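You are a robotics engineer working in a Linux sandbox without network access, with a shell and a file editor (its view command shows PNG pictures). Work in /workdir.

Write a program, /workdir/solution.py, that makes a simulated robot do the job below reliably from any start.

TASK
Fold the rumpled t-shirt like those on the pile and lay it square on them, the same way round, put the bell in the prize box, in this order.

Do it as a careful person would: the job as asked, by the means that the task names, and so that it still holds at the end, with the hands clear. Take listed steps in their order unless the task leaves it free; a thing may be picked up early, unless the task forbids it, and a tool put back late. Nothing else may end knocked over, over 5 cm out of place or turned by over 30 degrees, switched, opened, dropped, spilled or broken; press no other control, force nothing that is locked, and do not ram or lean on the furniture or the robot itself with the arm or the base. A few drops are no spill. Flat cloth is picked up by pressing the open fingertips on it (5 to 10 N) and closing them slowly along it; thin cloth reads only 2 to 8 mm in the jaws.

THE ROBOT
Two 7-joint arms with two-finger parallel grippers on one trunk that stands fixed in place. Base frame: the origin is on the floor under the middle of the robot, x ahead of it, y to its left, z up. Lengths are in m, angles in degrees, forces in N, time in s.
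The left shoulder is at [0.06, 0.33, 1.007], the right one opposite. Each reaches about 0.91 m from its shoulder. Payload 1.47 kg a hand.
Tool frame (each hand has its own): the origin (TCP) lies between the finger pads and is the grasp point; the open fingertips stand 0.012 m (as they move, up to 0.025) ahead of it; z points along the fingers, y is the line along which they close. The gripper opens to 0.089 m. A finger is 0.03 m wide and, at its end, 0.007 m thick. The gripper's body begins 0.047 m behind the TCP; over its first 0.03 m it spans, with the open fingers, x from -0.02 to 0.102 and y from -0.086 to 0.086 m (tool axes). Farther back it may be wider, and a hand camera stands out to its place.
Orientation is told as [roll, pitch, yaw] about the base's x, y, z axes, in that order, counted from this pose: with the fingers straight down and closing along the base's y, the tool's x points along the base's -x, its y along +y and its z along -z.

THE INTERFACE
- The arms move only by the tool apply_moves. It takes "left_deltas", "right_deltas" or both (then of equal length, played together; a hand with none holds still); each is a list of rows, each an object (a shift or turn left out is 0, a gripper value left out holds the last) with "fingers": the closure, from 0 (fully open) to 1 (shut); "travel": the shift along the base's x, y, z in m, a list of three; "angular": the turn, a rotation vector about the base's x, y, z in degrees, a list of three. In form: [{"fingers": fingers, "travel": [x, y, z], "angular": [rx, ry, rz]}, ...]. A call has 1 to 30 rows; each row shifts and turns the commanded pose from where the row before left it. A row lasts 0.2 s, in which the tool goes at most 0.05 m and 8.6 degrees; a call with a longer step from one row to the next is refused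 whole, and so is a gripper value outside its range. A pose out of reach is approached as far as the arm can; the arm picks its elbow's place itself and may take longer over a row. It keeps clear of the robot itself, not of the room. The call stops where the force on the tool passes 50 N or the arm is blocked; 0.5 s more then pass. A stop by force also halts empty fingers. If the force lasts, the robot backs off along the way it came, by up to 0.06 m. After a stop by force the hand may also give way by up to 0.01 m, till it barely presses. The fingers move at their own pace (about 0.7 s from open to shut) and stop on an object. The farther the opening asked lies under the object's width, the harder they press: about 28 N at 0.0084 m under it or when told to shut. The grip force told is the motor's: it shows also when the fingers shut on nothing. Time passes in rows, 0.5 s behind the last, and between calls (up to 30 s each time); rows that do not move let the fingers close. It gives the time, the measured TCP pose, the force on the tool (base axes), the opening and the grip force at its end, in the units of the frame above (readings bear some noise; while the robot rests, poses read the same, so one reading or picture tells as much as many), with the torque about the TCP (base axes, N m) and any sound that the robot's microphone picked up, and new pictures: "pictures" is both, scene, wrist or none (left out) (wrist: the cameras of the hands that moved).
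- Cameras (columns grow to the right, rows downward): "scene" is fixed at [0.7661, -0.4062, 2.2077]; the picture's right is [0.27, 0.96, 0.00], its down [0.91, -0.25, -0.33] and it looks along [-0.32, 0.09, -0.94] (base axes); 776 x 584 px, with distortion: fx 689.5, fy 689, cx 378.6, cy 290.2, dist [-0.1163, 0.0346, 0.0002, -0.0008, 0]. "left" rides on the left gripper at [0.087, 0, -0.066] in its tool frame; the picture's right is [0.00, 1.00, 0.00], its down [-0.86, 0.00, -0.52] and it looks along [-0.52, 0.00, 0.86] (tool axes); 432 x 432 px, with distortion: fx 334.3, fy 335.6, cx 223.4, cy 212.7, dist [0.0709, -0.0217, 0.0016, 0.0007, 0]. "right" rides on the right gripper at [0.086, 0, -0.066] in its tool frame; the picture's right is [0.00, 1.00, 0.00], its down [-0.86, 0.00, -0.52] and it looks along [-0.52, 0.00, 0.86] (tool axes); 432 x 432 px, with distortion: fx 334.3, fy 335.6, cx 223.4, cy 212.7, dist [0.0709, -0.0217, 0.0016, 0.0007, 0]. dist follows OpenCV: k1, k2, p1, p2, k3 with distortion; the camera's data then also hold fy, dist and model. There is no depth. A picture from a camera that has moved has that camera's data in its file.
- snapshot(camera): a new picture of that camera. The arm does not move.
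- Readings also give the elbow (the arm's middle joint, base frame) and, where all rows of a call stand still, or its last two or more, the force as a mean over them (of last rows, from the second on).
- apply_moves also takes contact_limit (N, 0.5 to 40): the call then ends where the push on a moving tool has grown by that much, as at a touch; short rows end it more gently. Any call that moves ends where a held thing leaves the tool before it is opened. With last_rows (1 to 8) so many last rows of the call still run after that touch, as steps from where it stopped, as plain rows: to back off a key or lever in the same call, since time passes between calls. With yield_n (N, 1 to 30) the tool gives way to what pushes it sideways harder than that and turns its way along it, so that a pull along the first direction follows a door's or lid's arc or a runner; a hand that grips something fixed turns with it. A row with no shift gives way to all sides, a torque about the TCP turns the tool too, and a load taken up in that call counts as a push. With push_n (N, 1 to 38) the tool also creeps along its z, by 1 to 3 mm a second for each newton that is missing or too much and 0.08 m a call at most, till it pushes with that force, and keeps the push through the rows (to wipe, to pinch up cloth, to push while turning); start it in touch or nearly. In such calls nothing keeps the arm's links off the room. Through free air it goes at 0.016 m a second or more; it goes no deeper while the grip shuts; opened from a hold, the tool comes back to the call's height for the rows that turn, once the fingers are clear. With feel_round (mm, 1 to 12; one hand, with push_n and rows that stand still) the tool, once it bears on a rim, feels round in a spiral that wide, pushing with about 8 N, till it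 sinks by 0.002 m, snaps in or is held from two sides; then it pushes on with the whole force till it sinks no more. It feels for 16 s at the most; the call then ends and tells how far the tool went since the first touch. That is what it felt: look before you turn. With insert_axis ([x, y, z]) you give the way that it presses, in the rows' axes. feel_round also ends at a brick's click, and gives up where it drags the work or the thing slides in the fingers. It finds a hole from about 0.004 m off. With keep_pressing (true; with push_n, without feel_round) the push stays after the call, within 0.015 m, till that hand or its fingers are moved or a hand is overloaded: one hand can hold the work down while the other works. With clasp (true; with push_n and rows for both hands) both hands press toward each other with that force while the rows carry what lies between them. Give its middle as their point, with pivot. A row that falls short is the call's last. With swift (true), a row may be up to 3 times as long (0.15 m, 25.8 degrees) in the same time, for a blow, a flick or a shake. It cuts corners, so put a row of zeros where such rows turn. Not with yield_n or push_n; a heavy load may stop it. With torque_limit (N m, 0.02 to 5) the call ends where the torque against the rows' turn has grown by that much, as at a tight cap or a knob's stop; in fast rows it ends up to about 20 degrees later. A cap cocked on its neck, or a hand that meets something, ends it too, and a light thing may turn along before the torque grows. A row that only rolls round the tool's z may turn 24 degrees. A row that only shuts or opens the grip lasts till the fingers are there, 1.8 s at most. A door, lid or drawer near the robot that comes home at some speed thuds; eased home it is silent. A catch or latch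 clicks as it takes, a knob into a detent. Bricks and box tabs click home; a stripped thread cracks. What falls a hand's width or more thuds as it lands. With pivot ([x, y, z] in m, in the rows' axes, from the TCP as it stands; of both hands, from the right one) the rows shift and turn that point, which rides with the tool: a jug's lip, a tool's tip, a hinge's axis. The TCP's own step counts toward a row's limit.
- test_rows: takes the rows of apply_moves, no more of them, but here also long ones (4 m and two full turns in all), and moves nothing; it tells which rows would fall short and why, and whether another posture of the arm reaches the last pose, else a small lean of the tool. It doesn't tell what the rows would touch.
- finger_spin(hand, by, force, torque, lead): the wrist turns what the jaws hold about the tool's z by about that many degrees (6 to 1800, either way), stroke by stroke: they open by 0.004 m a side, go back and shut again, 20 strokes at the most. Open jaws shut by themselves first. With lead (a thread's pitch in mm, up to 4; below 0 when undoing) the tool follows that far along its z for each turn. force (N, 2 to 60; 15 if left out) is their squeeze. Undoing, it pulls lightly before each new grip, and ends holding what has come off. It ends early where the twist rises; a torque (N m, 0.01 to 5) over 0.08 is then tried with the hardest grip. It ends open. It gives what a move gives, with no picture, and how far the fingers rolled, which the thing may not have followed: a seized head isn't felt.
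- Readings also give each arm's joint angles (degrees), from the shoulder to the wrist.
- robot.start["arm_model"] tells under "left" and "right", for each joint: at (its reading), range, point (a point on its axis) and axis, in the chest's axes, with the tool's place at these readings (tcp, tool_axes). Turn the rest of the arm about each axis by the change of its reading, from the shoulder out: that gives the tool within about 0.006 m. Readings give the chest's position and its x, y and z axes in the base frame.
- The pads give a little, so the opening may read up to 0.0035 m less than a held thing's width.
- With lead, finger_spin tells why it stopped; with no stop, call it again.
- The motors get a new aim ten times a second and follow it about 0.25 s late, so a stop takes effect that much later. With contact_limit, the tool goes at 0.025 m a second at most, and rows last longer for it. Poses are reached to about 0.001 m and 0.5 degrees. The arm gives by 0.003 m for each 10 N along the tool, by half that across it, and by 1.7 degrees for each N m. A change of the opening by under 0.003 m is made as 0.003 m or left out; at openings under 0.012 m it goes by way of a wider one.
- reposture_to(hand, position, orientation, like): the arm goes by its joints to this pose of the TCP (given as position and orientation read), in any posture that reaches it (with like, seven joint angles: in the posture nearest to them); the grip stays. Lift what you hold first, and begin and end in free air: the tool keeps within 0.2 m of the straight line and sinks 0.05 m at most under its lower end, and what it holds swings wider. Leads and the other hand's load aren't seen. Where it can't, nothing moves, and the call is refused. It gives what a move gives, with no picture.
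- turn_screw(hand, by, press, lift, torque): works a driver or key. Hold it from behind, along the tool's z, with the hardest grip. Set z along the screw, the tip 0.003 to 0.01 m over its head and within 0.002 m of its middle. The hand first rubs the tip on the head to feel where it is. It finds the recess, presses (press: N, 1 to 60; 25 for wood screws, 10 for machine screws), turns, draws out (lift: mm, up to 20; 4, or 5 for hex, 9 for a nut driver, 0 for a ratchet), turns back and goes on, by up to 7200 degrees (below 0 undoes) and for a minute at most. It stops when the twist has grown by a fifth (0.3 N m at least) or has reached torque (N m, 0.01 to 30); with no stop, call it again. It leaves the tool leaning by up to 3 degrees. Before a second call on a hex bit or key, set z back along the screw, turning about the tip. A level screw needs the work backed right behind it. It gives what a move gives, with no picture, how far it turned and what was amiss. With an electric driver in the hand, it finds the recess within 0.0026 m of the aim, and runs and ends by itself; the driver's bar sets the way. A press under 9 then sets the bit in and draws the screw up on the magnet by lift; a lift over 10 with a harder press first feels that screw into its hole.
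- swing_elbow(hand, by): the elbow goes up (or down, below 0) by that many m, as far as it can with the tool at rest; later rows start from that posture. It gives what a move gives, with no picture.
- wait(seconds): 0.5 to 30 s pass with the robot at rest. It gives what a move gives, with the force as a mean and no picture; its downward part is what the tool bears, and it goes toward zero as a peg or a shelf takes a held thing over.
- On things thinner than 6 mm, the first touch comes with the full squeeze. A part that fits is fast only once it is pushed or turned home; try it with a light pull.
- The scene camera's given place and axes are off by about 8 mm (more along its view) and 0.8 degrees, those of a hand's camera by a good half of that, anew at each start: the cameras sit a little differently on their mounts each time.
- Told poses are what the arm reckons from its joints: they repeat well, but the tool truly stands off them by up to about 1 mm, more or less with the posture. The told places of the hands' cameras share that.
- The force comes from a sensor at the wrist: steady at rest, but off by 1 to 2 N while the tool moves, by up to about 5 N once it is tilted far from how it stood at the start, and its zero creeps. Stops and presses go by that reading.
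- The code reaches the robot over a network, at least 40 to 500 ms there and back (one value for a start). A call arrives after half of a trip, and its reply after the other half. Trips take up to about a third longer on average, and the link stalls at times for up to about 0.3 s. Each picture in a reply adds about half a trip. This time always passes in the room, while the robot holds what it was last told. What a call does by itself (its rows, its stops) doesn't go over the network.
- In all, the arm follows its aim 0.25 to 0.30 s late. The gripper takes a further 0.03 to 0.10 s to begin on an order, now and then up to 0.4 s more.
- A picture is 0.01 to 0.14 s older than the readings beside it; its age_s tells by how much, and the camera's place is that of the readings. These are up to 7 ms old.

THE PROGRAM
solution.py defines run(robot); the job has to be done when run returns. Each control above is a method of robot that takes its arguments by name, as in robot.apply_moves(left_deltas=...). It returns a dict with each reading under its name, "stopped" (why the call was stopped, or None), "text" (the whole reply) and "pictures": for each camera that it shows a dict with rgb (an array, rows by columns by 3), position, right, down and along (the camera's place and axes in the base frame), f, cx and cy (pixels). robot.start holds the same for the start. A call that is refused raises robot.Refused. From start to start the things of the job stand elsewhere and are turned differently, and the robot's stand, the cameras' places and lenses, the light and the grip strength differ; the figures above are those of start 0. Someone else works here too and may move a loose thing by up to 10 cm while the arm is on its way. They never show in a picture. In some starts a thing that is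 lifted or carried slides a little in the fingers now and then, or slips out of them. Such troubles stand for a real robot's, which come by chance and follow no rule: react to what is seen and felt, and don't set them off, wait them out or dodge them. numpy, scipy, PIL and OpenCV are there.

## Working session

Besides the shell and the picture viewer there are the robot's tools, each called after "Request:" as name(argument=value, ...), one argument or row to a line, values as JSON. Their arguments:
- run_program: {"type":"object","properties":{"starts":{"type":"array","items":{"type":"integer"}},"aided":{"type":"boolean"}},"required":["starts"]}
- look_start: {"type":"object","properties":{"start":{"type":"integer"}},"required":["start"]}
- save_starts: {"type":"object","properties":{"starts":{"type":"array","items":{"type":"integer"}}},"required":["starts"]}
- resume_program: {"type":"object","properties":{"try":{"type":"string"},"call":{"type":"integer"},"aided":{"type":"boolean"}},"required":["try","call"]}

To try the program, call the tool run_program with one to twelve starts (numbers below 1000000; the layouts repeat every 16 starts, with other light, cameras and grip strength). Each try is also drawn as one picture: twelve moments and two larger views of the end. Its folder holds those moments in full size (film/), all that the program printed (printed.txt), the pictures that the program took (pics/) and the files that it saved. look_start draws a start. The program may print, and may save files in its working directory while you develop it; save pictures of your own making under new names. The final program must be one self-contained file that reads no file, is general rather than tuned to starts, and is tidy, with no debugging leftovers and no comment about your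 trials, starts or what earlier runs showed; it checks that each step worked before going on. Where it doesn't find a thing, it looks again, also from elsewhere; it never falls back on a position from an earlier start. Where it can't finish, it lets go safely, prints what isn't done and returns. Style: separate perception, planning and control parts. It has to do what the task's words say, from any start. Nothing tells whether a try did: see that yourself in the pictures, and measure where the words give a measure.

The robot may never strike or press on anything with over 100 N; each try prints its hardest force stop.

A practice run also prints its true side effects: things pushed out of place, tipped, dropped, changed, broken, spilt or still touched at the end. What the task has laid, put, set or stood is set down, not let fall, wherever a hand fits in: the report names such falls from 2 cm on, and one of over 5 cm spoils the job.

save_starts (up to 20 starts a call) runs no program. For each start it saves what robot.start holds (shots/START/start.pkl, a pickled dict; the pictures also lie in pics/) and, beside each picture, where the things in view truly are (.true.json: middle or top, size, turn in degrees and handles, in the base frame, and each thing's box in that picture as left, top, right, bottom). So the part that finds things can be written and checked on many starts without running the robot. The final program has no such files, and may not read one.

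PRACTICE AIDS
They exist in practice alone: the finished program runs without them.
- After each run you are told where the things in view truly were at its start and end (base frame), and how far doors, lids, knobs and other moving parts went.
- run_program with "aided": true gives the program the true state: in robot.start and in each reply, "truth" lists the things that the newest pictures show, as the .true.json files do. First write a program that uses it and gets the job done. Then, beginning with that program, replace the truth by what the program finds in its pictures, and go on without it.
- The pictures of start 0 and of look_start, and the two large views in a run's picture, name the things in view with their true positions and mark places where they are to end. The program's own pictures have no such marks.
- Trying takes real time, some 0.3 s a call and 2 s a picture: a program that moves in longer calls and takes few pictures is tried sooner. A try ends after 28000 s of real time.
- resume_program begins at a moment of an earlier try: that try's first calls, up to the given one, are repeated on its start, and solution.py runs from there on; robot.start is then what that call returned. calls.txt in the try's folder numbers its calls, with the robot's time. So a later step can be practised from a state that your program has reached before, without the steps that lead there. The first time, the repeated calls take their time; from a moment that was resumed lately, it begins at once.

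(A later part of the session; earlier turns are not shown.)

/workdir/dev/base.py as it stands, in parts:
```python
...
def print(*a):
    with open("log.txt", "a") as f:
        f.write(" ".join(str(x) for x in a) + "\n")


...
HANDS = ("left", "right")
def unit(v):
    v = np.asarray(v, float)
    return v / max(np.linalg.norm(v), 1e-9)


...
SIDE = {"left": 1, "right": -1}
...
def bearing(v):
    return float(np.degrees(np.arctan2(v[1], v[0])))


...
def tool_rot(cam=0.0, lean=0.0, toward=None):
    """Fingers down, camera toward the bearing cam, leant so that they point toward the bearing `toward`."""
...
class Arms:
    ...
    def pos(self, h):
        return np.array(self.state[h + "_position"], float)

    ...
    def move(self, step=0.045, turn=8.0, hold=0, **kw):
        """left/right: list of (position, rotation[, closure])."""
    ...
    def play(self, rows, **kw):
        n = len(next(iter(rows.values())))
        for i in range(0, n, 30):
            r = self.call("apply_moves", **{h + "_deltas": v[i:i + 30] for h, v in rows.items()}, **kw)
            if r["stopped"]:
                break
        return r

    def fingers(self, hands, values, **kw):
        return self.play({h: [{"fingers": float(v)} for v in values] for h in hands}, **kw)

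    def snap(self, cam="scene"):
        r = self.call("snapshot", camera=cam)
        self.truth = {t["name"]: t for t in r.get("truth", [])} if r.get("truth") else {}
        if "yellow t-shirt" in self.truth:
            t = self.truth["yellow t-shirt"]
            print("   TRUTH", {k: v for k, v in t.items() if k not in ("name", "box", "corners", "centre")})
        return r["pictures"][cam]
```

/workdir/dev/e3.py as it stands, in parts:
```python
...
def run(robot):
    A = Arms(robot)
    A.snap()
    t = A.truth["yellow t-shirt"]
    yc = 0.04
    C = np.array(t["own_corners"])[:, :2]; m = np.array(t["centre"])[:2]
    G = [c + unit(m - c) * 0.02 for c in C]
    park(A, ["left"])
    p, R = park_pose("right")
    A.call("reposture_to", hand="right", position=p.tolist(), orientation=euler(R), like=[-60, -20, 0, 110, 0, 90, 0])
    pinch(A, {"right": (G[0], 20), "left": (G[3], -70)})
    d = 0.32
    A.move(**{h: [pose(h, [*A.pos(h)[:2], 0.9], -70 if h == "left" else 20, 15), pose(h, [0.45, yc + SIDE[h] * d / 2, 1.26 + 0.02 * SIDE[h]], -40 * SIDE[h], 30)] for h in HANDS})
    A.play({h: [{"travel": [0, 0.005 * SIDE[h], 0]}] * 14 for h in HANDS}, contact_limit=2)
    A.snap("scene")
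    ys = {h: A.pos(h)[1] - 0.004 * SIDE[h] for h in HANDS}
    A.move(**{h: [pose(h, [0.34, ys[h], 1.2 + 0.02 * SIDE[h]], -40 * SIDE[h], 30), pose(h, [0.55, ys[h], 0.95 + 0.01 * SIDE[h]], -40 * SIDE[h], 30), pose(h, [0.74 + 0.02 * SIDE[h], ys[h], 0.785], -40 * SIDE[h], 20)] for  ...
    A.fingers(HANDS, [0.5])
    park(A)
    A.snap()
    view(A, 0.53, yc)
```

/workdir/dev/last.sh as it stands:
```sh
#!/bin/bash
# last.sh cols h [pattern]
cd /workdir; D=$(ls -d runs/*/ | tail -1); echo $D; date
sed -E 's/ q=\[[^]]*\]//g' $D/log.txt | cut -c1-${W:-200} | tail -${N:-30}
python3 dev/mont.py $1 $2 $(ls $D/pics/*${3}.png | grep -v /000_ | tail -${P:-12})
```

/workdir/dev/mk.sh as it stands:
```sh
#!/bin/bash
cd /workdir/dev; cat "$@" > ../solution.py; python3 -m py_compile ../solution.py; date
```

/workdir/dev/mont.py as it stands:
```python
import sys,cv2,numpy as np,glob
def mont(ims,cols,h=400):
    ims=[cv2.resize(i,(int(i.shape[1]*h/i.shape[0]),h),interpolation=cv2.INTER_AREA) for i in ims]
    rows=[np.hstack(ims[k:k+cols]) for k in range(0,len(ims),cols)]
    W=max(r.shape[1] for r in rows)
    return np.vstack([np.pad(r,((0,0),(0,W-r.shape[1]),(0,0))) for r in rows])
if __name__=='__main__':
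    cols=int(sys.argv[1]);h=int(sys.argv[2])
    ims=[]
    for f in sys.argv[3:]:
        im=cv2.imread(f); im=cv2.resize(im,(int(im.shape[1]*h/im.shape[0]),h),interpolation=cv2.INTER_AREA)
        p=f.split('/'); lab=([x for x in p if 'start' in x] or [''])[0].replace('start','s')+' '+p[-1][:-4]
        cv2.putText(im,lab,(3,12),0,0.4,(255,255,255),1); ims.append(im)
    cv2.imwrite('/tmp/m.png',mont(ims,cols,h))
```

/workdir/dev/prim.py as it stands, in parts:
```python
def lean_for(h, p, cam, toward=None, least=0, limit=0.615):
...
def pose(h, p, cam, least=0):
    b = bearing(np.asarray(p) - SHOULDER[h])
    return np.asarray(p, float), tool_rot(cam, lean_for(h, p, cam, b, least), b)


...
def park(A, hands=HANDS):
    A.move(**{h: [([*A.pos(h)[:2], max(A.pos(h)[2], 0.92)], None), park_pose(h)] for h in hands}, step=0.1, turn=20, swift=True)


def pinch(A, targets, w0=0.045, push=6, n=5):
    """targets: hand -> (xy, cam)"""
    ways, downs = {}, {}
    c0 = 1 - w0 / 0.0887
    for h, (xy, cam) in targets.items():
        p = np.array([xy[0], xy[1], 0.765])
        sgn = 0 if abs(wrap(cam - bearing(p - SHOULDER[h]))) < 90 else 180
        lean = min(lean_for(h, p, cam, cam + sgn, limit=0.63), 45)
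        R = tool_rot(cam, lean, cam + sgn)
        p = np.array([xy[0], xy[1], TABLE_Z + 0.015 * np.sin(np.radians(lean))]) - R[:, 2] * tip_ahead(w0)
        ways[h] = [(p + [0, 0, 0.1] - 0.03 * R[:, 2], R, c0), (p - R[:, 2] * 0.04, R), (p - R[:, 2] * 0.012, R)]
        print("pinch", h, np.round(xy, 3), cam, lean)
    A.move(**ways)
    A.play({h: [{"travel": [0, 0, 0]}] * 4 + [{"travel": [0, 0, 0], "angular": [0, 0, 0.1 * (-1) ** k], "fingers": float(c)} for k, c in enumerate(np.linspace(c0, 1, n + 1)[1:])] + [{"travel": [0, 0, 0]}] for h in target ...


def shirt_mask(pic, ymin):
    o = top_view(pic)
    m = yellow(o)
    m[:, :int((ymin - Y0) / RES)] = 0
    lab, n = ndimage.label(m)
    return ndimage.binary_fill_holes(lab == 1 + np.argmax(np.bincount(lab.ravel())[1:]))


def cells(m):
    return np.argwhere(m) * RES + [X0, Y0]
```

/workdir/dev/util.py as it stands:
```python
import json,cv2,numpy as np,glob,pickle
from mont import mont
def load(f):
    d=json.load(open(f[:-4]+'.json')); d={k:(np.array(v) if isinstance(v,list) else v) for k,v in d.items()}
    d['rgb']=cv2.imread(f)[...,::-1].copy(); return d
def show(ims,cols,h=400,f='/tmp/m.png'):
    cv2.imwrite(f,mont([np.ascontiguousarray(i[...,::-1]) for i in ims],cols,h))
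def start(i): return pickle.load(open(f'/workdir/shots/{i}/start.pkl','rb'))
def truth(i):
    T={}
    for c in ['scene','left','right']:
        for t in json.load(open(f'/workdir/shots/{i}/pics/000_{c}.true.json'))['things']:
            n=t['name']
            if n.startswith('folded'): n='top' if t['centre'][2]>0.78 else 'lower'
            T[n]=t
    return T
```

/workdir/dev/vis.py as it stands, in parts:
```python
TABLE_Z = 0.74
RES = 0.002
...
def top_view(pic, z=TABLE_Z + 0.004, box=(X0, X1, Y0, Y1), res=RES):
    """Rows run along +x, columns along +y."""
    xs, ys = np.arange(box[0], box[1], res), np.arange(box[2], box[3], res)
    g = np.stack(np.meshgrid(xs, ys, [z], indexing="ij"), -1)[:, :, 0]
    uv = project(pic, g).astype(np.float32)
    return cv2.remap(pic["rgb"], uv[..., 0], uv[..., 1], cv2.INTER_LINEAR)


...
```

View /tmp/m.png

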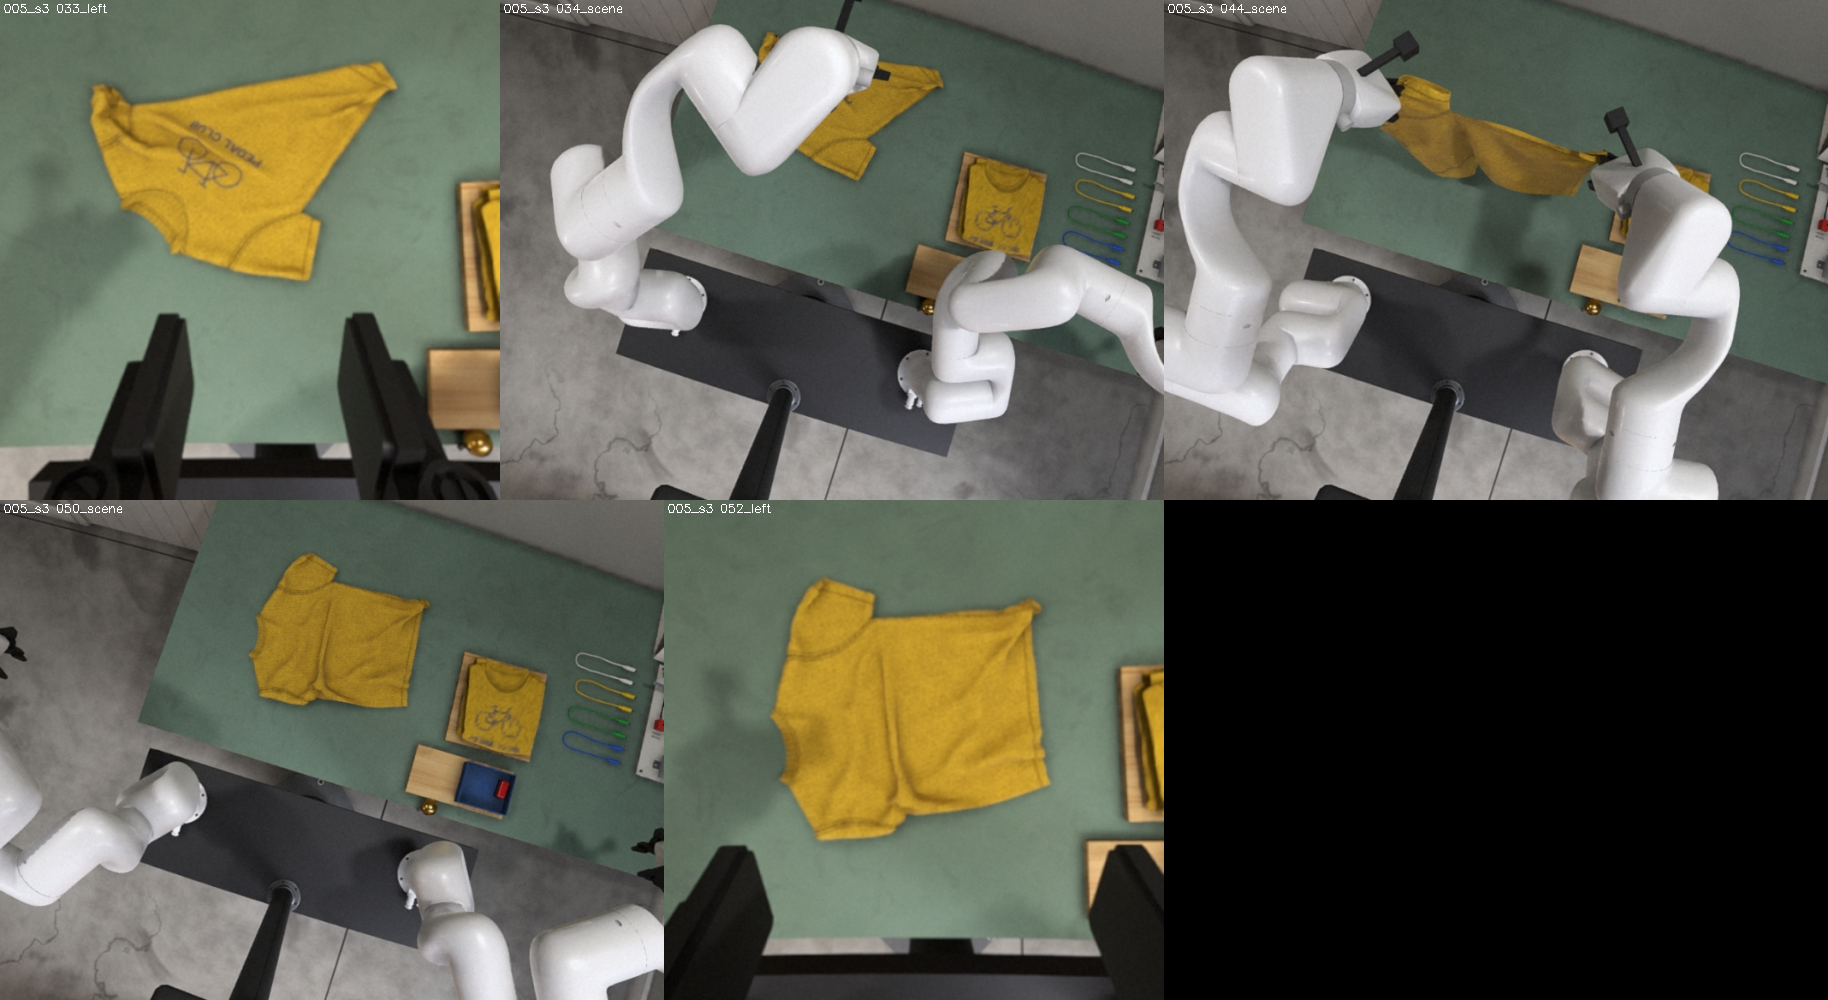

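```bash
cd /workdir/dev && python3 - <<'EOF'
s=open('e3.py').read()
s=s.replace("[0.45, yc + SIDE[h] * d / 2, 1.26 + 0.02 * SIDE[h]]","[0.8, yc + SIDE[h] * d / 2, 1.25 + 0.02 * SIDE[h]]").replace("d = 0.32","d = 0.34")
a=s.index("    A.move(**{h: [pose(h, [0.34"); b=s.index("    A.fingers")
s=s[:a]+'''    A.move(**{h: [pose(h, [0.72, ys[h], 1.2 + 0.02 * SIDE[h]], -40 * SIDE[h], 30), pose(h, [0.5, ys[h], 0.98 + 0.01 * SIDE[h]], -40 * SIDE[h], 20), pose(h, [0.29 - 0.02 * SIDE[h], ys[h], 0.785], -40 * SIDE[h], 0)] for h in HANDS}, step=0.035)
'''+s[b:]
open('e3.py','w').write(s)
EOF
./mk.sh base.py vis.py prim.py e3.py
```

```text
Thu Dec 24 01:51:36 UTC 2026
```

Request:
resume_program(
  try="004_start3",
  call=23,
  aided=true,
)

```text
start 3: the program ran to its end; ended at 103 s after 14 calls; force stops 0; side effects: none; picture: runs/006_start3/film.png
truly, at the start (base frame, m): yellow t-shirt middle [0.567, 0.306, 0.775], its own corners (two of the hem, then the upper outer ends) [[0.521, 0.259, 0.741], [0.549, 0.323, 0.741], [0.669, 0.341, 0.741], [0.604, 0.281, 0.741]], the middle of its top edge [0.59, 0.292, 0.816], 17% lying open; bell middle [0.231, -0.294, 0.756], turned 121.0 degrees; club box top [0.323, -0.421, 0.761], turned -89.0 degrees; prize board middle [0.322, -0.358, 0.748], turned -89.0 degrees; folded yellow t-shirt middle [0.542, -0.405, 0.788], turned -86.0 degrees; folded yellow t-shirt middle [0.554, -0.398, 0.767], turned -89.0 degrees; prize box middle [0.323, -0.421, 0.774], turned -89.0 degrees; t-shirt board middle [0.548, -0.402, 0.748], turned -87.0 degrees; red reflector middle [0.334, -0.466, 0.772], turned -3.0 degrees
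truly, at the end (base frame, m): yellow t-shirt middle [0.461, 0.086, 0.745], its own corners (two of the hem, then the upper outer ends) [[0.314, -0.15, 0.751], [0.611, -0.112, 0.746], [0.721, 0.132, 0.751], [0.271, 0.211, 0.761]], the middle of its top edge [0.488, 0.283, 0.742], 84% lying open; bell middle [0.231, -0.294, 0.756], turned 121.0 degrees; club box top [0.323, -0.421, 0.761], turned -89.0 degrees; red reflector middle [0.334, -0.466, 0.772], turned -3.0 degrees; prize box middle [0.323, -0.421, 0.774], turned -89.0 degrees
```

```bash
cd /workdir; N=14 P=3 dev/last.sh 3 430
```

```text
runs/006_start3/
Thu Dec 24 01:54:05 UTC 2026
[4] apply_moves t=79.1 rt=6.7 | l [0.519, -0.002, 0.775] w=44.0 F=[-0.3, 0.0, 0.1] | r [0.817, -0.156, 0.778] w=44.0 F=[0.0, -0.7, 0.1] 
[5] apply_moves t=82.0 rt=15.7 | l [0.522, -0.003, 0.767] w=3.5 F=[1.3, 0.5, 6.8] | r [0.822, -0.153, 0.77] w=3.2 F=[-1.4, 0.2, 5.7] 
[6] apply_moves t=86.7 rt=24.7 | l [0.796, 0.21, 1.265] w=3.5 F=[-0.2, -0.2, -0.5] | r [0.799, -0.132, 1.225] w=3.2 F=[0.9, -0.7, -0.1] 
[7] apply_moves t=88.6 rt=9.5 | l [0.796, 0.228, 1.264] w=3.5 F=[0.0, -1.9, -0.6] | r [0.801, -0.148, 1.225] w=3.2 F=[1.0, 1.0, -0.3] stopped in row 6 (right hand): the force on the tool changed by as
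[8] snapshot t=88.6 rt=2.8 | l [0.796, 0.228, 1.264] w=3.5 F=[0.0, -1.9, -0.6] | r [0.801, -0.148, 1.225] w=3.2 F=[1.0, 1.0, -0.3] 
   TRUTH {'top_z': 1.276, 'own_corners': [[0.825, -0.142, 1.213], [0.83, -0.127, 0.914], [0.846, 0.129, 0.778], [0.816, 0.222, 1.251]], 'lies_open': 0.13, 'neck': [0.825, 0.255, 0.99]}
[9] apply_moves t=94.5 rt=28.5 | l [0.269, 0.224, 0.786] w=3.5 F=[0.2, -1.4, 0.2] | r [0.309, -0.143, 0.784] w=3.2 F=[0.2, 1.4, 0.1] 
[10] apply_moves t=96.0 rt=8.4 | l [0.269, 0.224, 0.786] w=44.5 F=[0.0, -0.1, -0.1] | r [0.31, -0.144, 0.785] w=44.5 F=[0.4, -0.1, 0.0] 
[11] apply_moves t=99.2 rt=4.3 | l [0.25, 0.659, 1.107] w=44.5 F=[-0.1, -0.1, 0.0] | r [0.251, -0.658, 1.107] w=44.5 F=[0.2, -0.2, 0.4] 
[12] snapshot t=99.2 rt=1.6 | l [0.25, 0.659, 1.107] w=44.5 F=[-0.1, -0.1, 0.0] | r [0.251, -0.658, 1.107] w=44.5 F=[0.2, -0.2, 0.4] 
   TRUTH {'top_z': 0.769, 'own_corners': [[0.314, -0.15, 0.751], [0.611, -0.112, 0.746], [0.721, 0.132, 0.751], [0.271, 0.211, 0.761]], 'lies_open': 0.84, 'neck': [0.488, 0.283, 0.742]}
[13] apply_moves t=102.7 rt=2.2 | l [0.501, 0.041, 1.3] w=88.5 F=[-0.4, 0.2, 0.0] | r [0.25, -0.658, 1.107] w=44.5 F=[0.0, -0.4, 0.2] 
[14] snapshot t=102.7 rt=1.0 | l [0.501, 0.041, 1.3] w=88.5 F=[-0.4, 0.2, 0.0] | r [0.25, -0.658, 1.107] w=44.5 F=[0.0, -0.4, 0.2] 
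   TRUTH {'top_z': 0.769, 'own_corners': [[0.314, -0.15, 0.751], [0.611, -0.112, 0.746], [0.721, 0.132, 0.751], [0.271, 0.211, 0.761]], 'lies_open': 0.84, 'neck': [0.488, 0.283, 0.742]}
```

View /tmp/m.png

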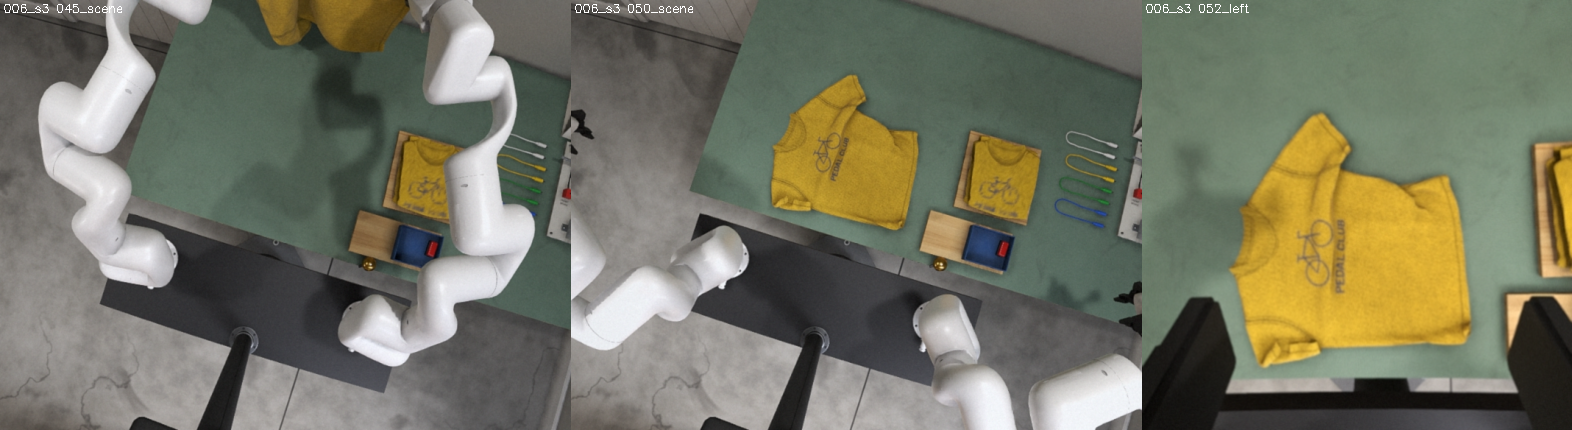

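```bash
cd /workdir/dev && cat >> util.py <<'EOF'
def grid(o,box,res,step=0.05):
    o=o.copy()
    for x in np.arange(np.ceil(box[0]/step)*step,box[1],step):
        r=int(round((x-box[0])/res)); o[min(r,o.shape[0]-1),::4]=255; cv2.putText(o,f'{x:.2f}',(0,r-2),0,.35,(255,255,255),1)
    for y in np.arange(np.ceil(box[2]/step)*step,box[3],step):
        c=int(round((y-box[2])/res)); o[::4,min(c,o.shape[1]-1)]=255; cv2.putText(o,f'{y:.2f}',(c+1,10),0,.35,(255,255,255),1)
    return o
EOF
python3 - <<'EOF'
exec(open('base.py').read()+open('vis.py').read())
from util import *
box=(0.2,0.8,-0.22,0.38)
a=grid(top_view(load('../runs/006_start3/pics/052_left.png'),box=box,res=0.001),box,0.001)
box=(0.3,0.9,-0.22,0.38)
b=grid(top_view(load('../runs/005_start3/pics/052_left.png'),box=box,res=0.001),box,0.001)
box=(0.5,0.8,-0.57,-0.27)
c=grid(top_view(load('../runs/004_start7/pics/023_right.png'),z=0.795,box=box,res=0.0005),box,0.0005)
show([a,b,c],3,600)
EOF
```

```text
(no output)
```

View /tmp/m.png

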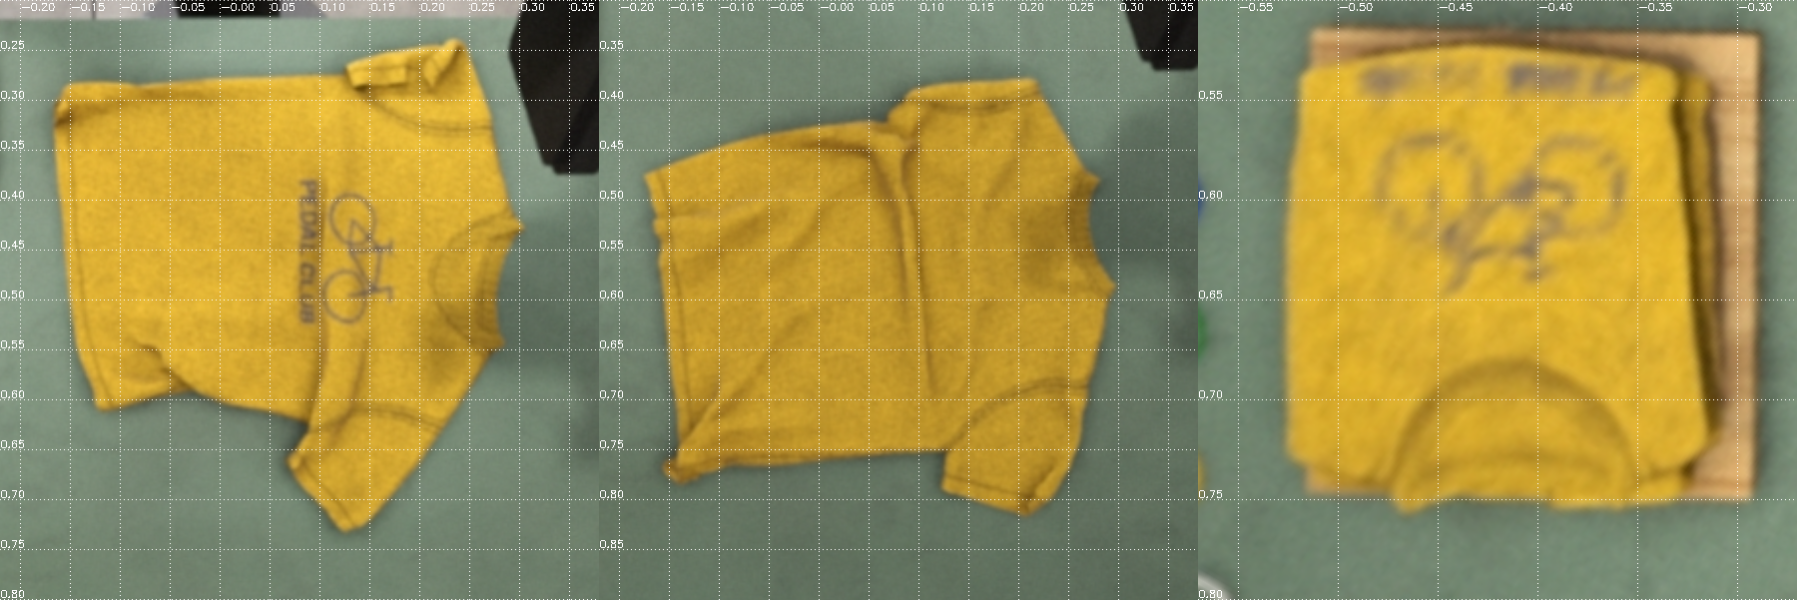

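```bash
cd /workdir/dev
cat >> prim.py <<'EOF'


def view(A, x, y, z=1.3, h="left"):
    A.move(**{h: [([x - 0.03, y, z], tool_rot(0, 31), 0)]}, step=0.1, turn=20, swift=True)
    return A.snap(h)


def crease(A, pts, cams, out, height, ends, lean=0, w0=0.035):
    out = np.asarray(out, float)
    pinch(A, {h: (pts[h], cams[h]) for h in HANDS}, w0=w0)
    z = 0.765
    mid = (np.array(ends["left"]) + ends["right"]) / 2
    along = unit(np.array(ends["left"]) - ends["right"])
    d = np.linalg.norm(np.array(pts["left"]) - pts["right"])
    m0 = (np.array(pts["left"]) + pts["right"]) / 2
    A.move(**{h: [([*(m0 + along * SIDE[h] * d / 2 - out * height * 0.75), z + height], tool_rot(bearing(-along * SIDE[h])))] for h in HANDS}, step=0.035)
    A.play({h: [{"travel": [*(along * 0.005 * SIDE[h]), 0]}] * 10 for h in HANDS}, contact_limit=2)
    A.snap("scene")
    d = np.linalg.norm(A.pos("left") - A.pos("right")) - 0.006
    R = {h: tool_rot(bearing(-along * SIDE[h]), lean, bearing(-out)) for h in HANDS}
    P = {h: mid + along * SIDE[h] * d / 2 for h in HANDS}
    A.move(**{h: [([*(P[h] - out * 0.05), z + 0.03], R[h]), ([*P[h], z + 0.008], R[h])] for h in HANDS}, step=0.025)
    A.snap("right")
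    A.fingers(HANDS, [0.7])
    A.move(**{h: [([*(P[h] + out * 0.04), z + 0.025], R[h])] for h in HANDS}, step=0.02)
    park(A)
EOF
cat > e4.py <<'EOF'

def run(robot):
    A = Arms(robot)
    park(A, ["left"])
    crease(A, {"left": (0.577, 0.243), "right": (0.54, -0.122)}, {"left": -110, "right": 80}, (1, 0), 0.19, {"left": (0.66, 0.27), "right": (0.66, -0.13)})
    view(A, 0.5, 0.07, 1.22)
EOF
./mk.sh base.py vis.py prim.py e4.py; tail -2 ../runs/006_start3/calls.txt
```

```text
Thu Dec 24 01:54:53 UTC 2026
36 102.7 s apply_moves
37 103.0 s snapshot
```

Request:
resume_program(
  try="006_start3",
  call=37,
  aided=true,
)

```text
start 3: the program ran to its end; ended at 138 s after 13 calls; force stops 0; side effects: none; picture: runs/007_start3/film.png
truly, at the start (base frame, m): yellow t-shirt middle [0.567, 0.306, 0.775], its own corners (two of the hem, then the upper outer ends) [[0.521, 0.259, 0.741], [0.549, 0.323, 0.741], [0.669, 0.341, 0.741], [0.604, 0.281, 0.741]], the middle of its top edge [0.59, 0.292, 0.816], 17% lying open; bell middle [0.231, -0.294, 0.756], turned 121.0 degrees; club box top [0.323, -0.421, 0.761], turned -89.0 degrees; prize board middle [0.322, -0.358, 0.748], turned -89.0 degrees; folded yellow t-shirt middle [0.542, -0.405, 0.788], turned -86.0 degrees; folded yellow t-shirt middle [0.554, -0.398, 0.767], turned -89.0 degrees; prize box middle [0.323, -0.421, 0.774], turned -89.0 degrees; t-shirt board middle [0.548, -0.402, 0.748], turned -87.0 degrees; red reflector middle [0.334, -0.466, 0.772], turned -3.0 degrees
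truly, at the end (base frame, m): yellow t-shirt middle [0.546, 0.089, 0.746], its own corners (two of the hem, then the upper outer ends) [[0.404, -0.154, 0.744], [0.619, -0.152, 0.741], [0.536, 0.195, 0.743], [0.385, 0.202, 0.76]], the middle of its top edge [0.581, 0.308, 0.742], 72% lying open; bell middle [0.231, -0.294, 0.756], turned 121.0 degrees; club box top [0.323, -0.421, 0.761], turned -89.0 degrees; red reflector middle [0.334, -0.466, 0.772], turned -3.0 degrees; prize box middle [0.323, -0.421, 0.774], turned -89.0 degrees
```

```bash
cd /workdir; N=14 P=3 dev/last.sh 3 430; cat > dev/ort.py <<'EOF'
# ort.py x y half [z] : appends rectified last picture to /tmp/m.png
import sys,os; os.chdir('/workdir/dev')
exec(open('base.py').read()+open('vis.py').read())
from util import *
x,y,hf=map(float,sys.argv[1:4]); z=float(sys.argv[4]) if len(sys.argv)>4 else 0.745
f=sorted(glob.glob(sorted(glob.glob('../runs/*/'))[-1]+'pics/*.png'))[-1]
box=(x-hf,x+hf,y-hf,y+hf); m=cv2.imread('/tmp/m.png')[...,::-1]; res=2*hf/m.shape[0]
show([m,grid(top_view(load(f),z=z,box=box,res=res),box,res)],2,m.shape[0])
EOF
python3 dev/ort.py 0.5 0.07 0.25
```

```text
runs/007_start3/
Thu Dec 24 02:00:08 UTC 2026
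[3] apply_moves t=115.8 rt=18.7 | l [0.578, 0.242, 0.767] w=3.2 F=[-0.7, -0.3, 5.8] | r [0.542, -0.12, 0.769] w=3.5 F=[-1.1, -0.1, 6.2] 
[4] apply_moves t=119.1 rt=23.1 | l [0.414, 0.245, 0.95] w=3.2 F=[0.0, -0.2, -0.3] | r [0.414, -0.125, 0.951] w=3.5 F=[0.0, -0.1, 0.0] 
[5] apply_moves t=122.1 rt=22.7 | l [0.413, 0.288, 0.95] w=3.2 F=[-0.1, -1.7, -0.2] | r [0.414, -0.167, 0.951] w=3.5 F=[0.3, 1.6, -0.2] stopped in row 10 (left hand): the force on the tool changed by 
[6] snapshot t=122.1 rt=3.7 | l [0.413, 0.288, 0.95] w=3.2 F=[-0.1, -1.7, -0.2] | r [0.414, -0.167, 0.951] w=3.5 F=[0.3, 1.6, -0.2] 
   TRUTH {'top_z': 0.939, 'own_corners': [[0.306, -0.156, 0.745], [0.434, -0.163, 0.883], [0.432, 0.197, 0.786], [0.288, 0.204, 0.761]], 'lies_open': 0.37, 'neck': [0.405, 0.306, 0.84]}
[7] apply_moves t=127.0 rt=31.1 | l [0.659, 0.295, 0.773] w=3.2 F=[0.1, -1.1, 1.1] | r [0.66, -0.156, 0.774] w=3.5 F=[0.1, 1.0, 0.3] 
[8] snapshot t=127.0 rt=3.0 | l [0.659, 0.295, 0.773] w=3.2 F=[0.1, -1.1, 1.1] | r [0.66, -0.156, 0.774] w=3.5 F=[0.1, 1.0, 0.3] 
   TRUTH {'top_z': 0.769, 'own_corners': [[0.403, -0.151, 0.744], [0.621, -0.152, 0.741], [0.535, 0.203, 0.743], [0.384, 0.205, 0.76]], 'lies_open': 0.71, 'neck': [0.578, 0.316, 0.742]}
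[9] apply_moves t=128.9 rt=10.0 | l [0.659, 0.295, 0.773] w=26.5 F=[0.0, 0.0, -0.1] | r [0.66, -0.156, 0.773] w=26.5 F=[0.1, -0.3, 0.2] 
[10] apply_moves t=130.7 rt=9.5 | l [0.7, 0.294, 0.789] w=26.5 F=[-0.2, 0.1, -0.4] | r [0.7, -0.155, 0.791] w=26.5 F=[0.0, -0.2, 0.0] 
[11] apply_moves t=134.4 rt=3.1 | l [0.252, 0.66, 1.108] w=26.5 F=[-0.3, 0.0, -0.1] | r [0.251, -0.659, 1.106] w=26.5 F=[0.2, 0.1, 0.0] 
[12] apply_moves t=137.6 rt=2.1 | l [0.469, 0.07, 1.22] w=88.7 F=[-0.3, 0.0, -0.3] | r [0.251, -0.658, 1.106] w=26.5 F=[0.0, 0.1, -0.2] 
[13] snapshot t=137.6 rt=1.9 | l [0.469, 0.07, 1.22] w=88.7 F=[-0.3, 0.0, -0.3] | r [0.251, -0.658, 1.106] w=26.5 F=[0.0, 0.1, -0.2] 
   TRUTH {'top_z': 0.769, 'own_corners': [[0.404, -0.154, 0.744], [0.619, -0.152, 0.741], [0.536, 0.195, 0.743], [0.385, 0.202, 0.76]], 'lies_open': 0.72, 'neck': [0.581, 0.308, 0.742]}
```

View /tmp/m.png

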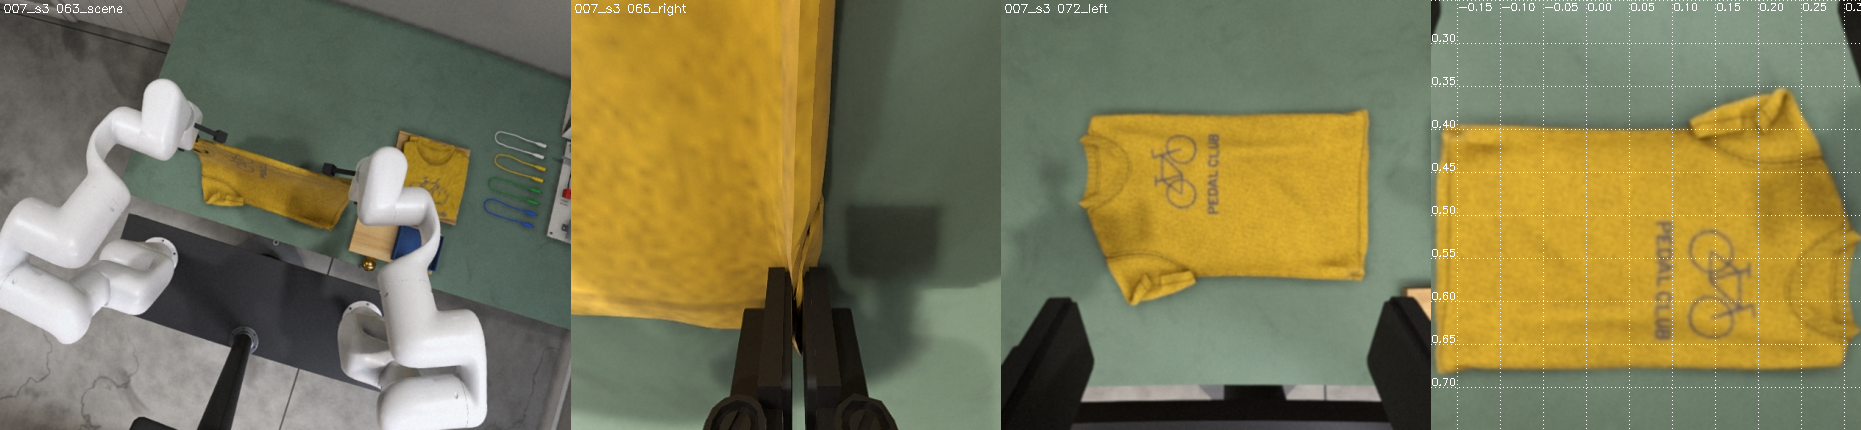

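```bash
cd /workdir/dev
python3 - <<'EOF'
s=open('prim.py').read()
s=s.replace("def pinch(A, targets, w0=0.045, push=6, n=5):","def pinch(A, targets, w0=0.045, push=6, n=5, shift=(0, 0), leans={}, top=TABLE_Z, gap=0.012):")
s=s.replace("lean = min(lean_for(h, p, cam, cam + sgn, limit=0.63), 45)","lean = min(lean_for(h, p, cam, cam + sgn, leans.get(h, 0), limit=0.63), 45)")
s=s.replace('''[{"travel": [0, 0, 0], "angular"''','''[{"travel": [shift[0] / n, shift[1] / n, 0], "angular"''')
s=s.replace("TABLE_Z + 0.015 * np.sin","top + 0.015 * np.sin").replace("R[:, 2] * 0.012, R","R[:, 2] * gap, R")
s=s[:s.index("def crease")]+'''def crease(A, pts, out, height, drag=0.0, grow=0.01, w0=0.035):
    out = np.asarray(out, float)
    along = unit(np.array(pts["left"]) - pts["right"])
    R = {h: tool_rot(bearing(-along * SIDE[h])) for h in HANDS}
    pinch(A, {h: (pts[h], bearing(-along * SIDE[h])) for h in HANDS}, w0=w0, shift=-out * w0 / 2)
    z = 0.765
    P = {h: np.array(pts[h]) + along * SIDE[h] * grow / 2 - out * w0 / 2 for h in HANDS}
    A.move(**{h: [([*(P[h] - out * height * 0.9), z + height], R[h]), ([*(P[h] + out * (drag - 0.035)), z + 0.03], R[h]), ([*(P[h] + out * drag), z + 0.008], R[h])] for h in HANDS}, step=0.03)
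    A.fingers(HANDS, [0.7])
    A.move(**{h: [([*(P[h] + out * (drag + 0.04)), z + 0.025], R[h])] for h in HANDS}, step=0.02)
    park(A)


def rect_of(pic, ymin, z=0.745):
    m = shirt_mask(pic, ymin)
    c = cells(m)
    print("rect", c.min(0).round(3), c.max(0).round(3), np.percentile(c, [3, 97], axis=0).round(3).tolist(), "area", round(m.sum() * RES * RES, 4))
    return c
'''
open('prim.py','w').write(s)
EOF
cat > e5.py <<'EOF'

def run(robot):
    A = Arms(robot)
    park(A, ["left"])
    crease(A, {"left": (0.477, 0.278), "right": (0.475, -0.152)}, (-1, 0), 0.14)
    c = rect_of(view(A, 0.55, 0.07, 1.22), -0.25)
    park(A, ["left"])
    y = c[:, 1].max() - 0.24
    s = c[abs(c[:, 1] - y) < 0.01, 0]
    x0, x1 = s.min() + 0.02, s.max() - 0.02
    pinch(A, {"left": ((x0, y), 0), "right": ((x1, y), 0)}, w0=0.035, leans={"left": 30})
    P = {h: A.pos(h) for h in HANDS}
    A.move(**{h: [(P[h] + [0, 0.19, 0.23], None)] for h in HANDS}, step=0.035)
    A.snap("scene"); A.snap("right")
    A.move(**{h: [(P[h] + [0, -0.02, 0.035], None), (P[h] + [0, -0.06, 0.008], None)] for h in HANDS}, step=0.03)
    A.fingers(HANDS, [0.7])
    A.move(**{h: [(P[h] + [0, -0.1, 0.03], None), (P[h] + [0, -0.1, 0.12], None)] for h in HANDS}, step=0.02)
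    park(A)
    rect_of(view(A, 0.55, 0.1, 1.15), -0.25)
EOF
./mk.sh base.py vis.py prim.py e5.py; tail -1 ../runs/007_start3/calls.txt
```

```text
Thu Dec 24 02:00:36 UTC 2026
50 137.9 s snapshot
```

Request:
resume_program(
  try="007_start3",
  call=50,
  aided=true,
)

```text
start 3: the program ran to its end; ended at 193 s after 21 calls; force stops 0; side effects: none; picture: runs/008_start3/film.png
truly, at the start (base frame, m): yellow t-shirt middle [0.567, 0.306, 0.775], its own corners (two of the hem, then the upper outer ends) [[0.521, 0.259, 0.741], [0.549, 0.323, 0.741], [0.669, 0.341, 0.741], [0.604, 0.281, 0.741]], the middle of its top edge [0.59, 0.292, 0.816], 17% lying open; bell middle [0.231, -0.294, 0.756], turned 121.0 degrees; club box top [0.323, -0.421, 0.761], turned -89.0 degrees; prize board middle [0.322, -0.358, 0.748], turned -89.0 degrees; folded yellow t-shirt middle [0.542, -0.405, 0.788], turned -86.0 degrees; folded yellow t-shirt middle [0.554, -0.398, 0.767], turned -89.0 degrees; prize box middle [0.323, -0.421, 0.774], turned -89.0 degrees; t-shirt board middle [0.548, -0.402, 0.748], turned -87.0 degrees; red reflector middle [0.334, -0.466, 0.772], turned -3.0 degrees
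truly, at the end (base frame, m): yellow t-shirt middle [0.571, 0.07, 0.752], its own corners (two of the hem, then the upper outer ends) [[0.514, -0.08, 0.742], [0.608, -0.089, 0.741], [0.534, 0.131, 0.749], [0.503, 0.129, 0.741]], the middle of its top edge [0.59, 0.237, 0.742], 38% lying open; bell middle [0.231, -0.294, 0.756], turned 121.0 degrees; club box top [0.323, -0.421, 0.761], turned -89.0 degrees; red reflector middle [0.334, -0.466, 0.772], turned -3.0 degrees; prize box middle [0.323, -0.421, 0.774], turned -89.0 degrees
```

```bash
cd /workdir; N=24 W=170 P=4 dev/last.sh 4 360; python3 dev/ort.py 0.57 0.12 0.18
```

```text
runs/008_start3/
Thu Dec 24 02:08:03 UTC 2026
[7] apply_moves t=161.0 rt=2.5 | l [0.25, 0.658, 1.107] w=26.7 F=[0.0, 0.0, -0.1] | r [0.25, -0.658, 1.108] w=26.7 F=[0.5, -0.1, 0.1] 
[8] apply_moves t=164.0 rt=1.9 | l [0.52, 0.072, 1.221] w=88.5 F=[-0.1, 0.0, -0.3] | r [0.251, -0.658, 1.108] w=26.7 F=[0.1, -0.1, 0.0] 
[9] snapshot t=164.0 rt=1.0 | l [0.52, 0.072, 1.221] w=88.5 F=[-0.1, 0.0, -0.3] | r [0.251, -0.658, 1.108] w=26.7 F=[0.1, -0.1, 0.0] 
   TRUTH {'top_z': 0.77, 'own_corners': [[0.54, -0.158, 0.742], [0.621, -0.152, 0.741], [0.531, 0.197, 0.749], [0.501, 0.198, 0.741]], 'lies_open': 0.52, 'neck': [0.586, 
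rect [ 0.474 -0.18 ] [0.678 0.318] [[0.484, -0.162], [0.67, 0.292]] area 0.0955
[10] apply_moves t=167.9 rt=2.6 | l [0.25, 0.657, 1.108] w=88.7 F=[0.0, 0.2, -0.2] | r [0.251, -0.658, 1.107] w=26.7 F=[-0.1, 0.1, -0.2] 
pinch left [0.5   0.078] 0 30
pinch right [0.654 0.078] 0 6
[11] apply_moves t=174.4 rt=11.0 | l [0.48, 0.079, 0.779] w=35.2 F=[-0.2, 0.1, -0.2] | r [0.65, 0.077, 0.778] w=34.8 F=[0.2, 0.1, 0.0] 
[12] apply_moves t=177.3 rt=19.2 | l [0.488, 0.077, 0.77] w=2.7 F=[-0.5, -0.2, 5.1] | r [0.653, 0.079, 0.77] w=8.5 F=[-0.5, -1.1, 6.1] 
[13] apply_moves t=179.7 rt=33.5 | l [0.488, 0.141, 0.845] w=2.7 F=[-0.1, 0.3, -0.4] | r [0.651, 0.119, 0.817] w=5.3 F=[0.2, 0.1, 0.0] 
      >> right hand out of reach, approached as far as the arm can: row 3 (row 3: the arm is stretched; short by 0.032 m and 0.0 degrees)
[14] snapshot t=179.7 rt=6.3 | l [0.488, 0.141, 0.845] w=2.7 F=[-0.1, 0.3, -0.4] | r [0.651, 0.119, 0.817] w=5.3 F=[0.2, 0.1, 0.0] 
   TRUTH {'top_z': 0.834, 'own_corners': [[0.511, -0.062, 0.742], [0.603, -0.072, 0.741], [0.532, 0.2, 0.748], [0.502, 0.2, 0.741]], 'lies_open': 0.44, 'neck': [0.589, 0.
[15] snapshot t=179.7 rt=8.7 | l [0.488, 0.141, 0.845] w=2.7 F=[-0.1, 0.3, -0.4] | r [0.651, 0.119, 0.817] w=5.3 F=[0.2, 0.1, 0.0] 
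   TRUTH {'top_z': 0.834, 'own_corners': [[0.511, -0.062, 0.742], [0.603, -0.072, 0.741], [0.532, 0.2, 0.748], [0.502, 0.2, 0.741]], 'lies_open': 0.44, 'neck': [0.589, 0.
[16] apply_moves t=182.6 rt=42.3 | l [0.489, 0.017, 0.78] w=2.7 F=[-0.4, 1.3, 4.0] | r [0.653, 0.02, 0.78] w=5.3 F=[0.7, 0.7, 3.0] 
[17] apply_moves t=184.6 rt=24.5 | l [0.488, 0.017, 0.78] w=26.7 F=[-0.3, -0.4, 0.5] | r [0.653, 0.019, 0.779] w=26.0 F=[0.7, -0.6, 1.7] 
[18] apply_moves t=187.0 rt=14.6 | l [0.488, -0.023, 0.888] w=26.7 F=[-0.2, 0.1, -0.2] | r [0.652, -0.021, 0.889] w=26.0 F=[0.1, -0.2, 0.2] 
[19] apply_moves t=189.8 rt=2.1 | l [0.25, 0.66, 1.107] w=26.7 F=[-0.2, 0.0, -0.1] | r [0.249, -0.659, 1.108] w=26.0 F=[-0.2, 0.7, 0.3] 
[20] apply_moves t=192.0 rt=2.7 | l [0.521, 0.1, 1.151] w=88.5 F=[0.6, 0.4, 0.0] | r [0.25, -0.658, 1.108] w=26.0 F=[0.1, 0.2, 0.6] 
[21] snapshot t=192.0 rt=1.0 | l [0.521, 0.1, 1.151] w=88.5 F=[0.6, 0.4, 0.0] | r [0.25, -0.658, 1.108] w=26.0 F=[0.1, 0.2, 0.6] 
   TRUTH {'top_z': 0.782, 'own_corners': [[0.514, -0.08, 0.742], [0.608, -0.089, 0.741], [0.534, 0.131, 0.749], [0.503, 0.129, 0.741]], 'lies_open': 0.38, 'neck': [0.59, 
rect [ 0.446 -0.108] [0.686 0.248] [[0.47, -0.092], [0.672, 0.226]] area 0.0702
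```

View /tmp/m.png

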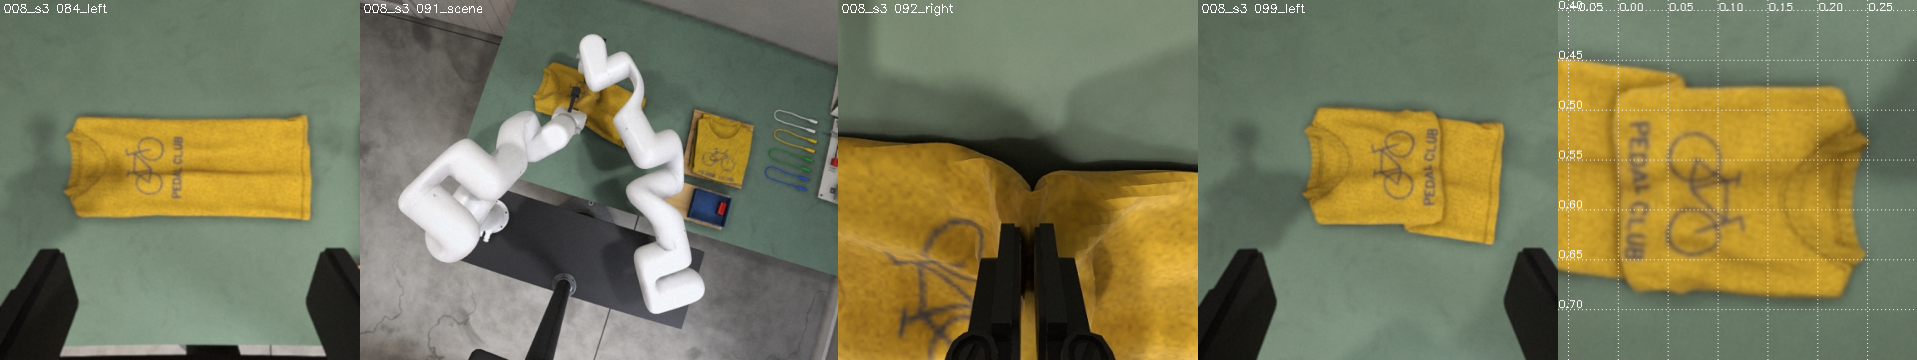

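```bash
cd /workdir/dev
cat > e6.py <<'EOF'

def run(robot):
    A = Arms(robot)
    pinch(A, {"right": ((0.576, 0.073), 0)}, w0=0.05, push=8)
    P = A.pos("right")
    A.move(right=[pose("right", P + [0, 0, 0.3], 0, 10), pose("right", [0.576, -0.05, 1.08], 0)], left=[([0.45, 0.45, 1.05], tool_rot(0, 20)), ([0.5, 0.25, 1.0], tool_rot(-70, 75))], step=0.035)
    A.snap("left"); A.snap("scene")
    A.move(right=[pose("right", [0.66, -0.405, 1.08], -90)], left=[([0.45, -0.1, 1.05], tool_rot(-60, 70))], step=0.04, hold=3)
    A.snap("left")
    A.move(right=[pose("right", [0.66, -0.405, 1.04], -90), pose("right", [0.47, -0.405, 0.85], -90), pose("right", [0.44, -0.405, 0.833], -90)], step=0.025)
    A.snap("left")
    A.fingers(["right"], [0.7])
    A.move(right=[pose("right", [0.40, -0.405, 0.855], -90)], step=0.02)
    view(A, 0.54, -0.405, 1.15, "right")
EOF
./mk.sh base.py vis.py prim.py e6.py
```

```text
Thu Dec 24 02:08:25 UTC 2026
```

Request:
resume_program(
  try="008_start3",
  call=60,
  aided=true,
)

```text
start 3: the program ran to its end; ended at 197 s after 13 calls; force stops 0; side effects: none; picture: runs/009_start3/film.png
truly, at the start (base frame, m): yellow t-shirt middle [0.567, 0.306, 0.775], its own corners (two of the hem, then the upper outer ends) [[0.521, 0.259, 0.741], [0.549, 0.323, 0.741], [0.669, 0.341, 0.741], [0.604, 0.281, 0.741]], the middle of its top edge [0.59, 0.292, 0.816], 17% lying open; bell middle [0.231, -0.294, 0.756], turned 121.0 degrees; club box top [0.323, -0.421, 0.761], turned -89.0 degrees; prize board middle [0.322, -0.358, 0.748], turned -89.0 degrees; folded yellow t-shirt middle [0.542, -0.405, 0.788], turned -86.0 degrees; folded yellow t-shirt middle [0.554, -0.398, 0.767], turned -89.0 degrees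; prize box middle [0.323, -0.421, 0.774], turned -89.0 degrees; t-shirt board middle [0.548, -0.402, 0.748], turned -87.0 degrees; red reflector middle [0.334, -0.466, 0.772], turned -3.0 degrees
truly, at the end (base frame, m): yellow t-shirt middle [0.557, -0.402, 0.818], its own corners (two of the hem, then the upper outer ends) [[0.584, -0.385, 0.8], [0.589, -0.449, 0.801], [0.647, -0.415, 0.799], [0.664, -0.301, 0.79]], the middle of its top edge [0.65, -0.438, 0.807], 25% lying open; bell middle [0.231, -0.294, 0.756], turned 121.0 degrees; club box top [0.323, -0.421, 0.761], turned -89.0 degrees; folded yellow t-shirt middle [0.542, -0.405, 0.788], turned -86.0 degrees; folded yellow t-shirt middle [0.554, -0.398, 0.767], turned -89.0 degrees; t-shirt board middle [0.548, -0.402, 0.748], turned -87.0 degrees; prize board middle [0.322, -0.358, 0.748], turned -89.0 degrees; red reflector middle [0.334, -0.466, 0.772], turned -3.0 degrees; prize box middle [0.323, -0.421, 0.774], turned -89.0 degrees
```

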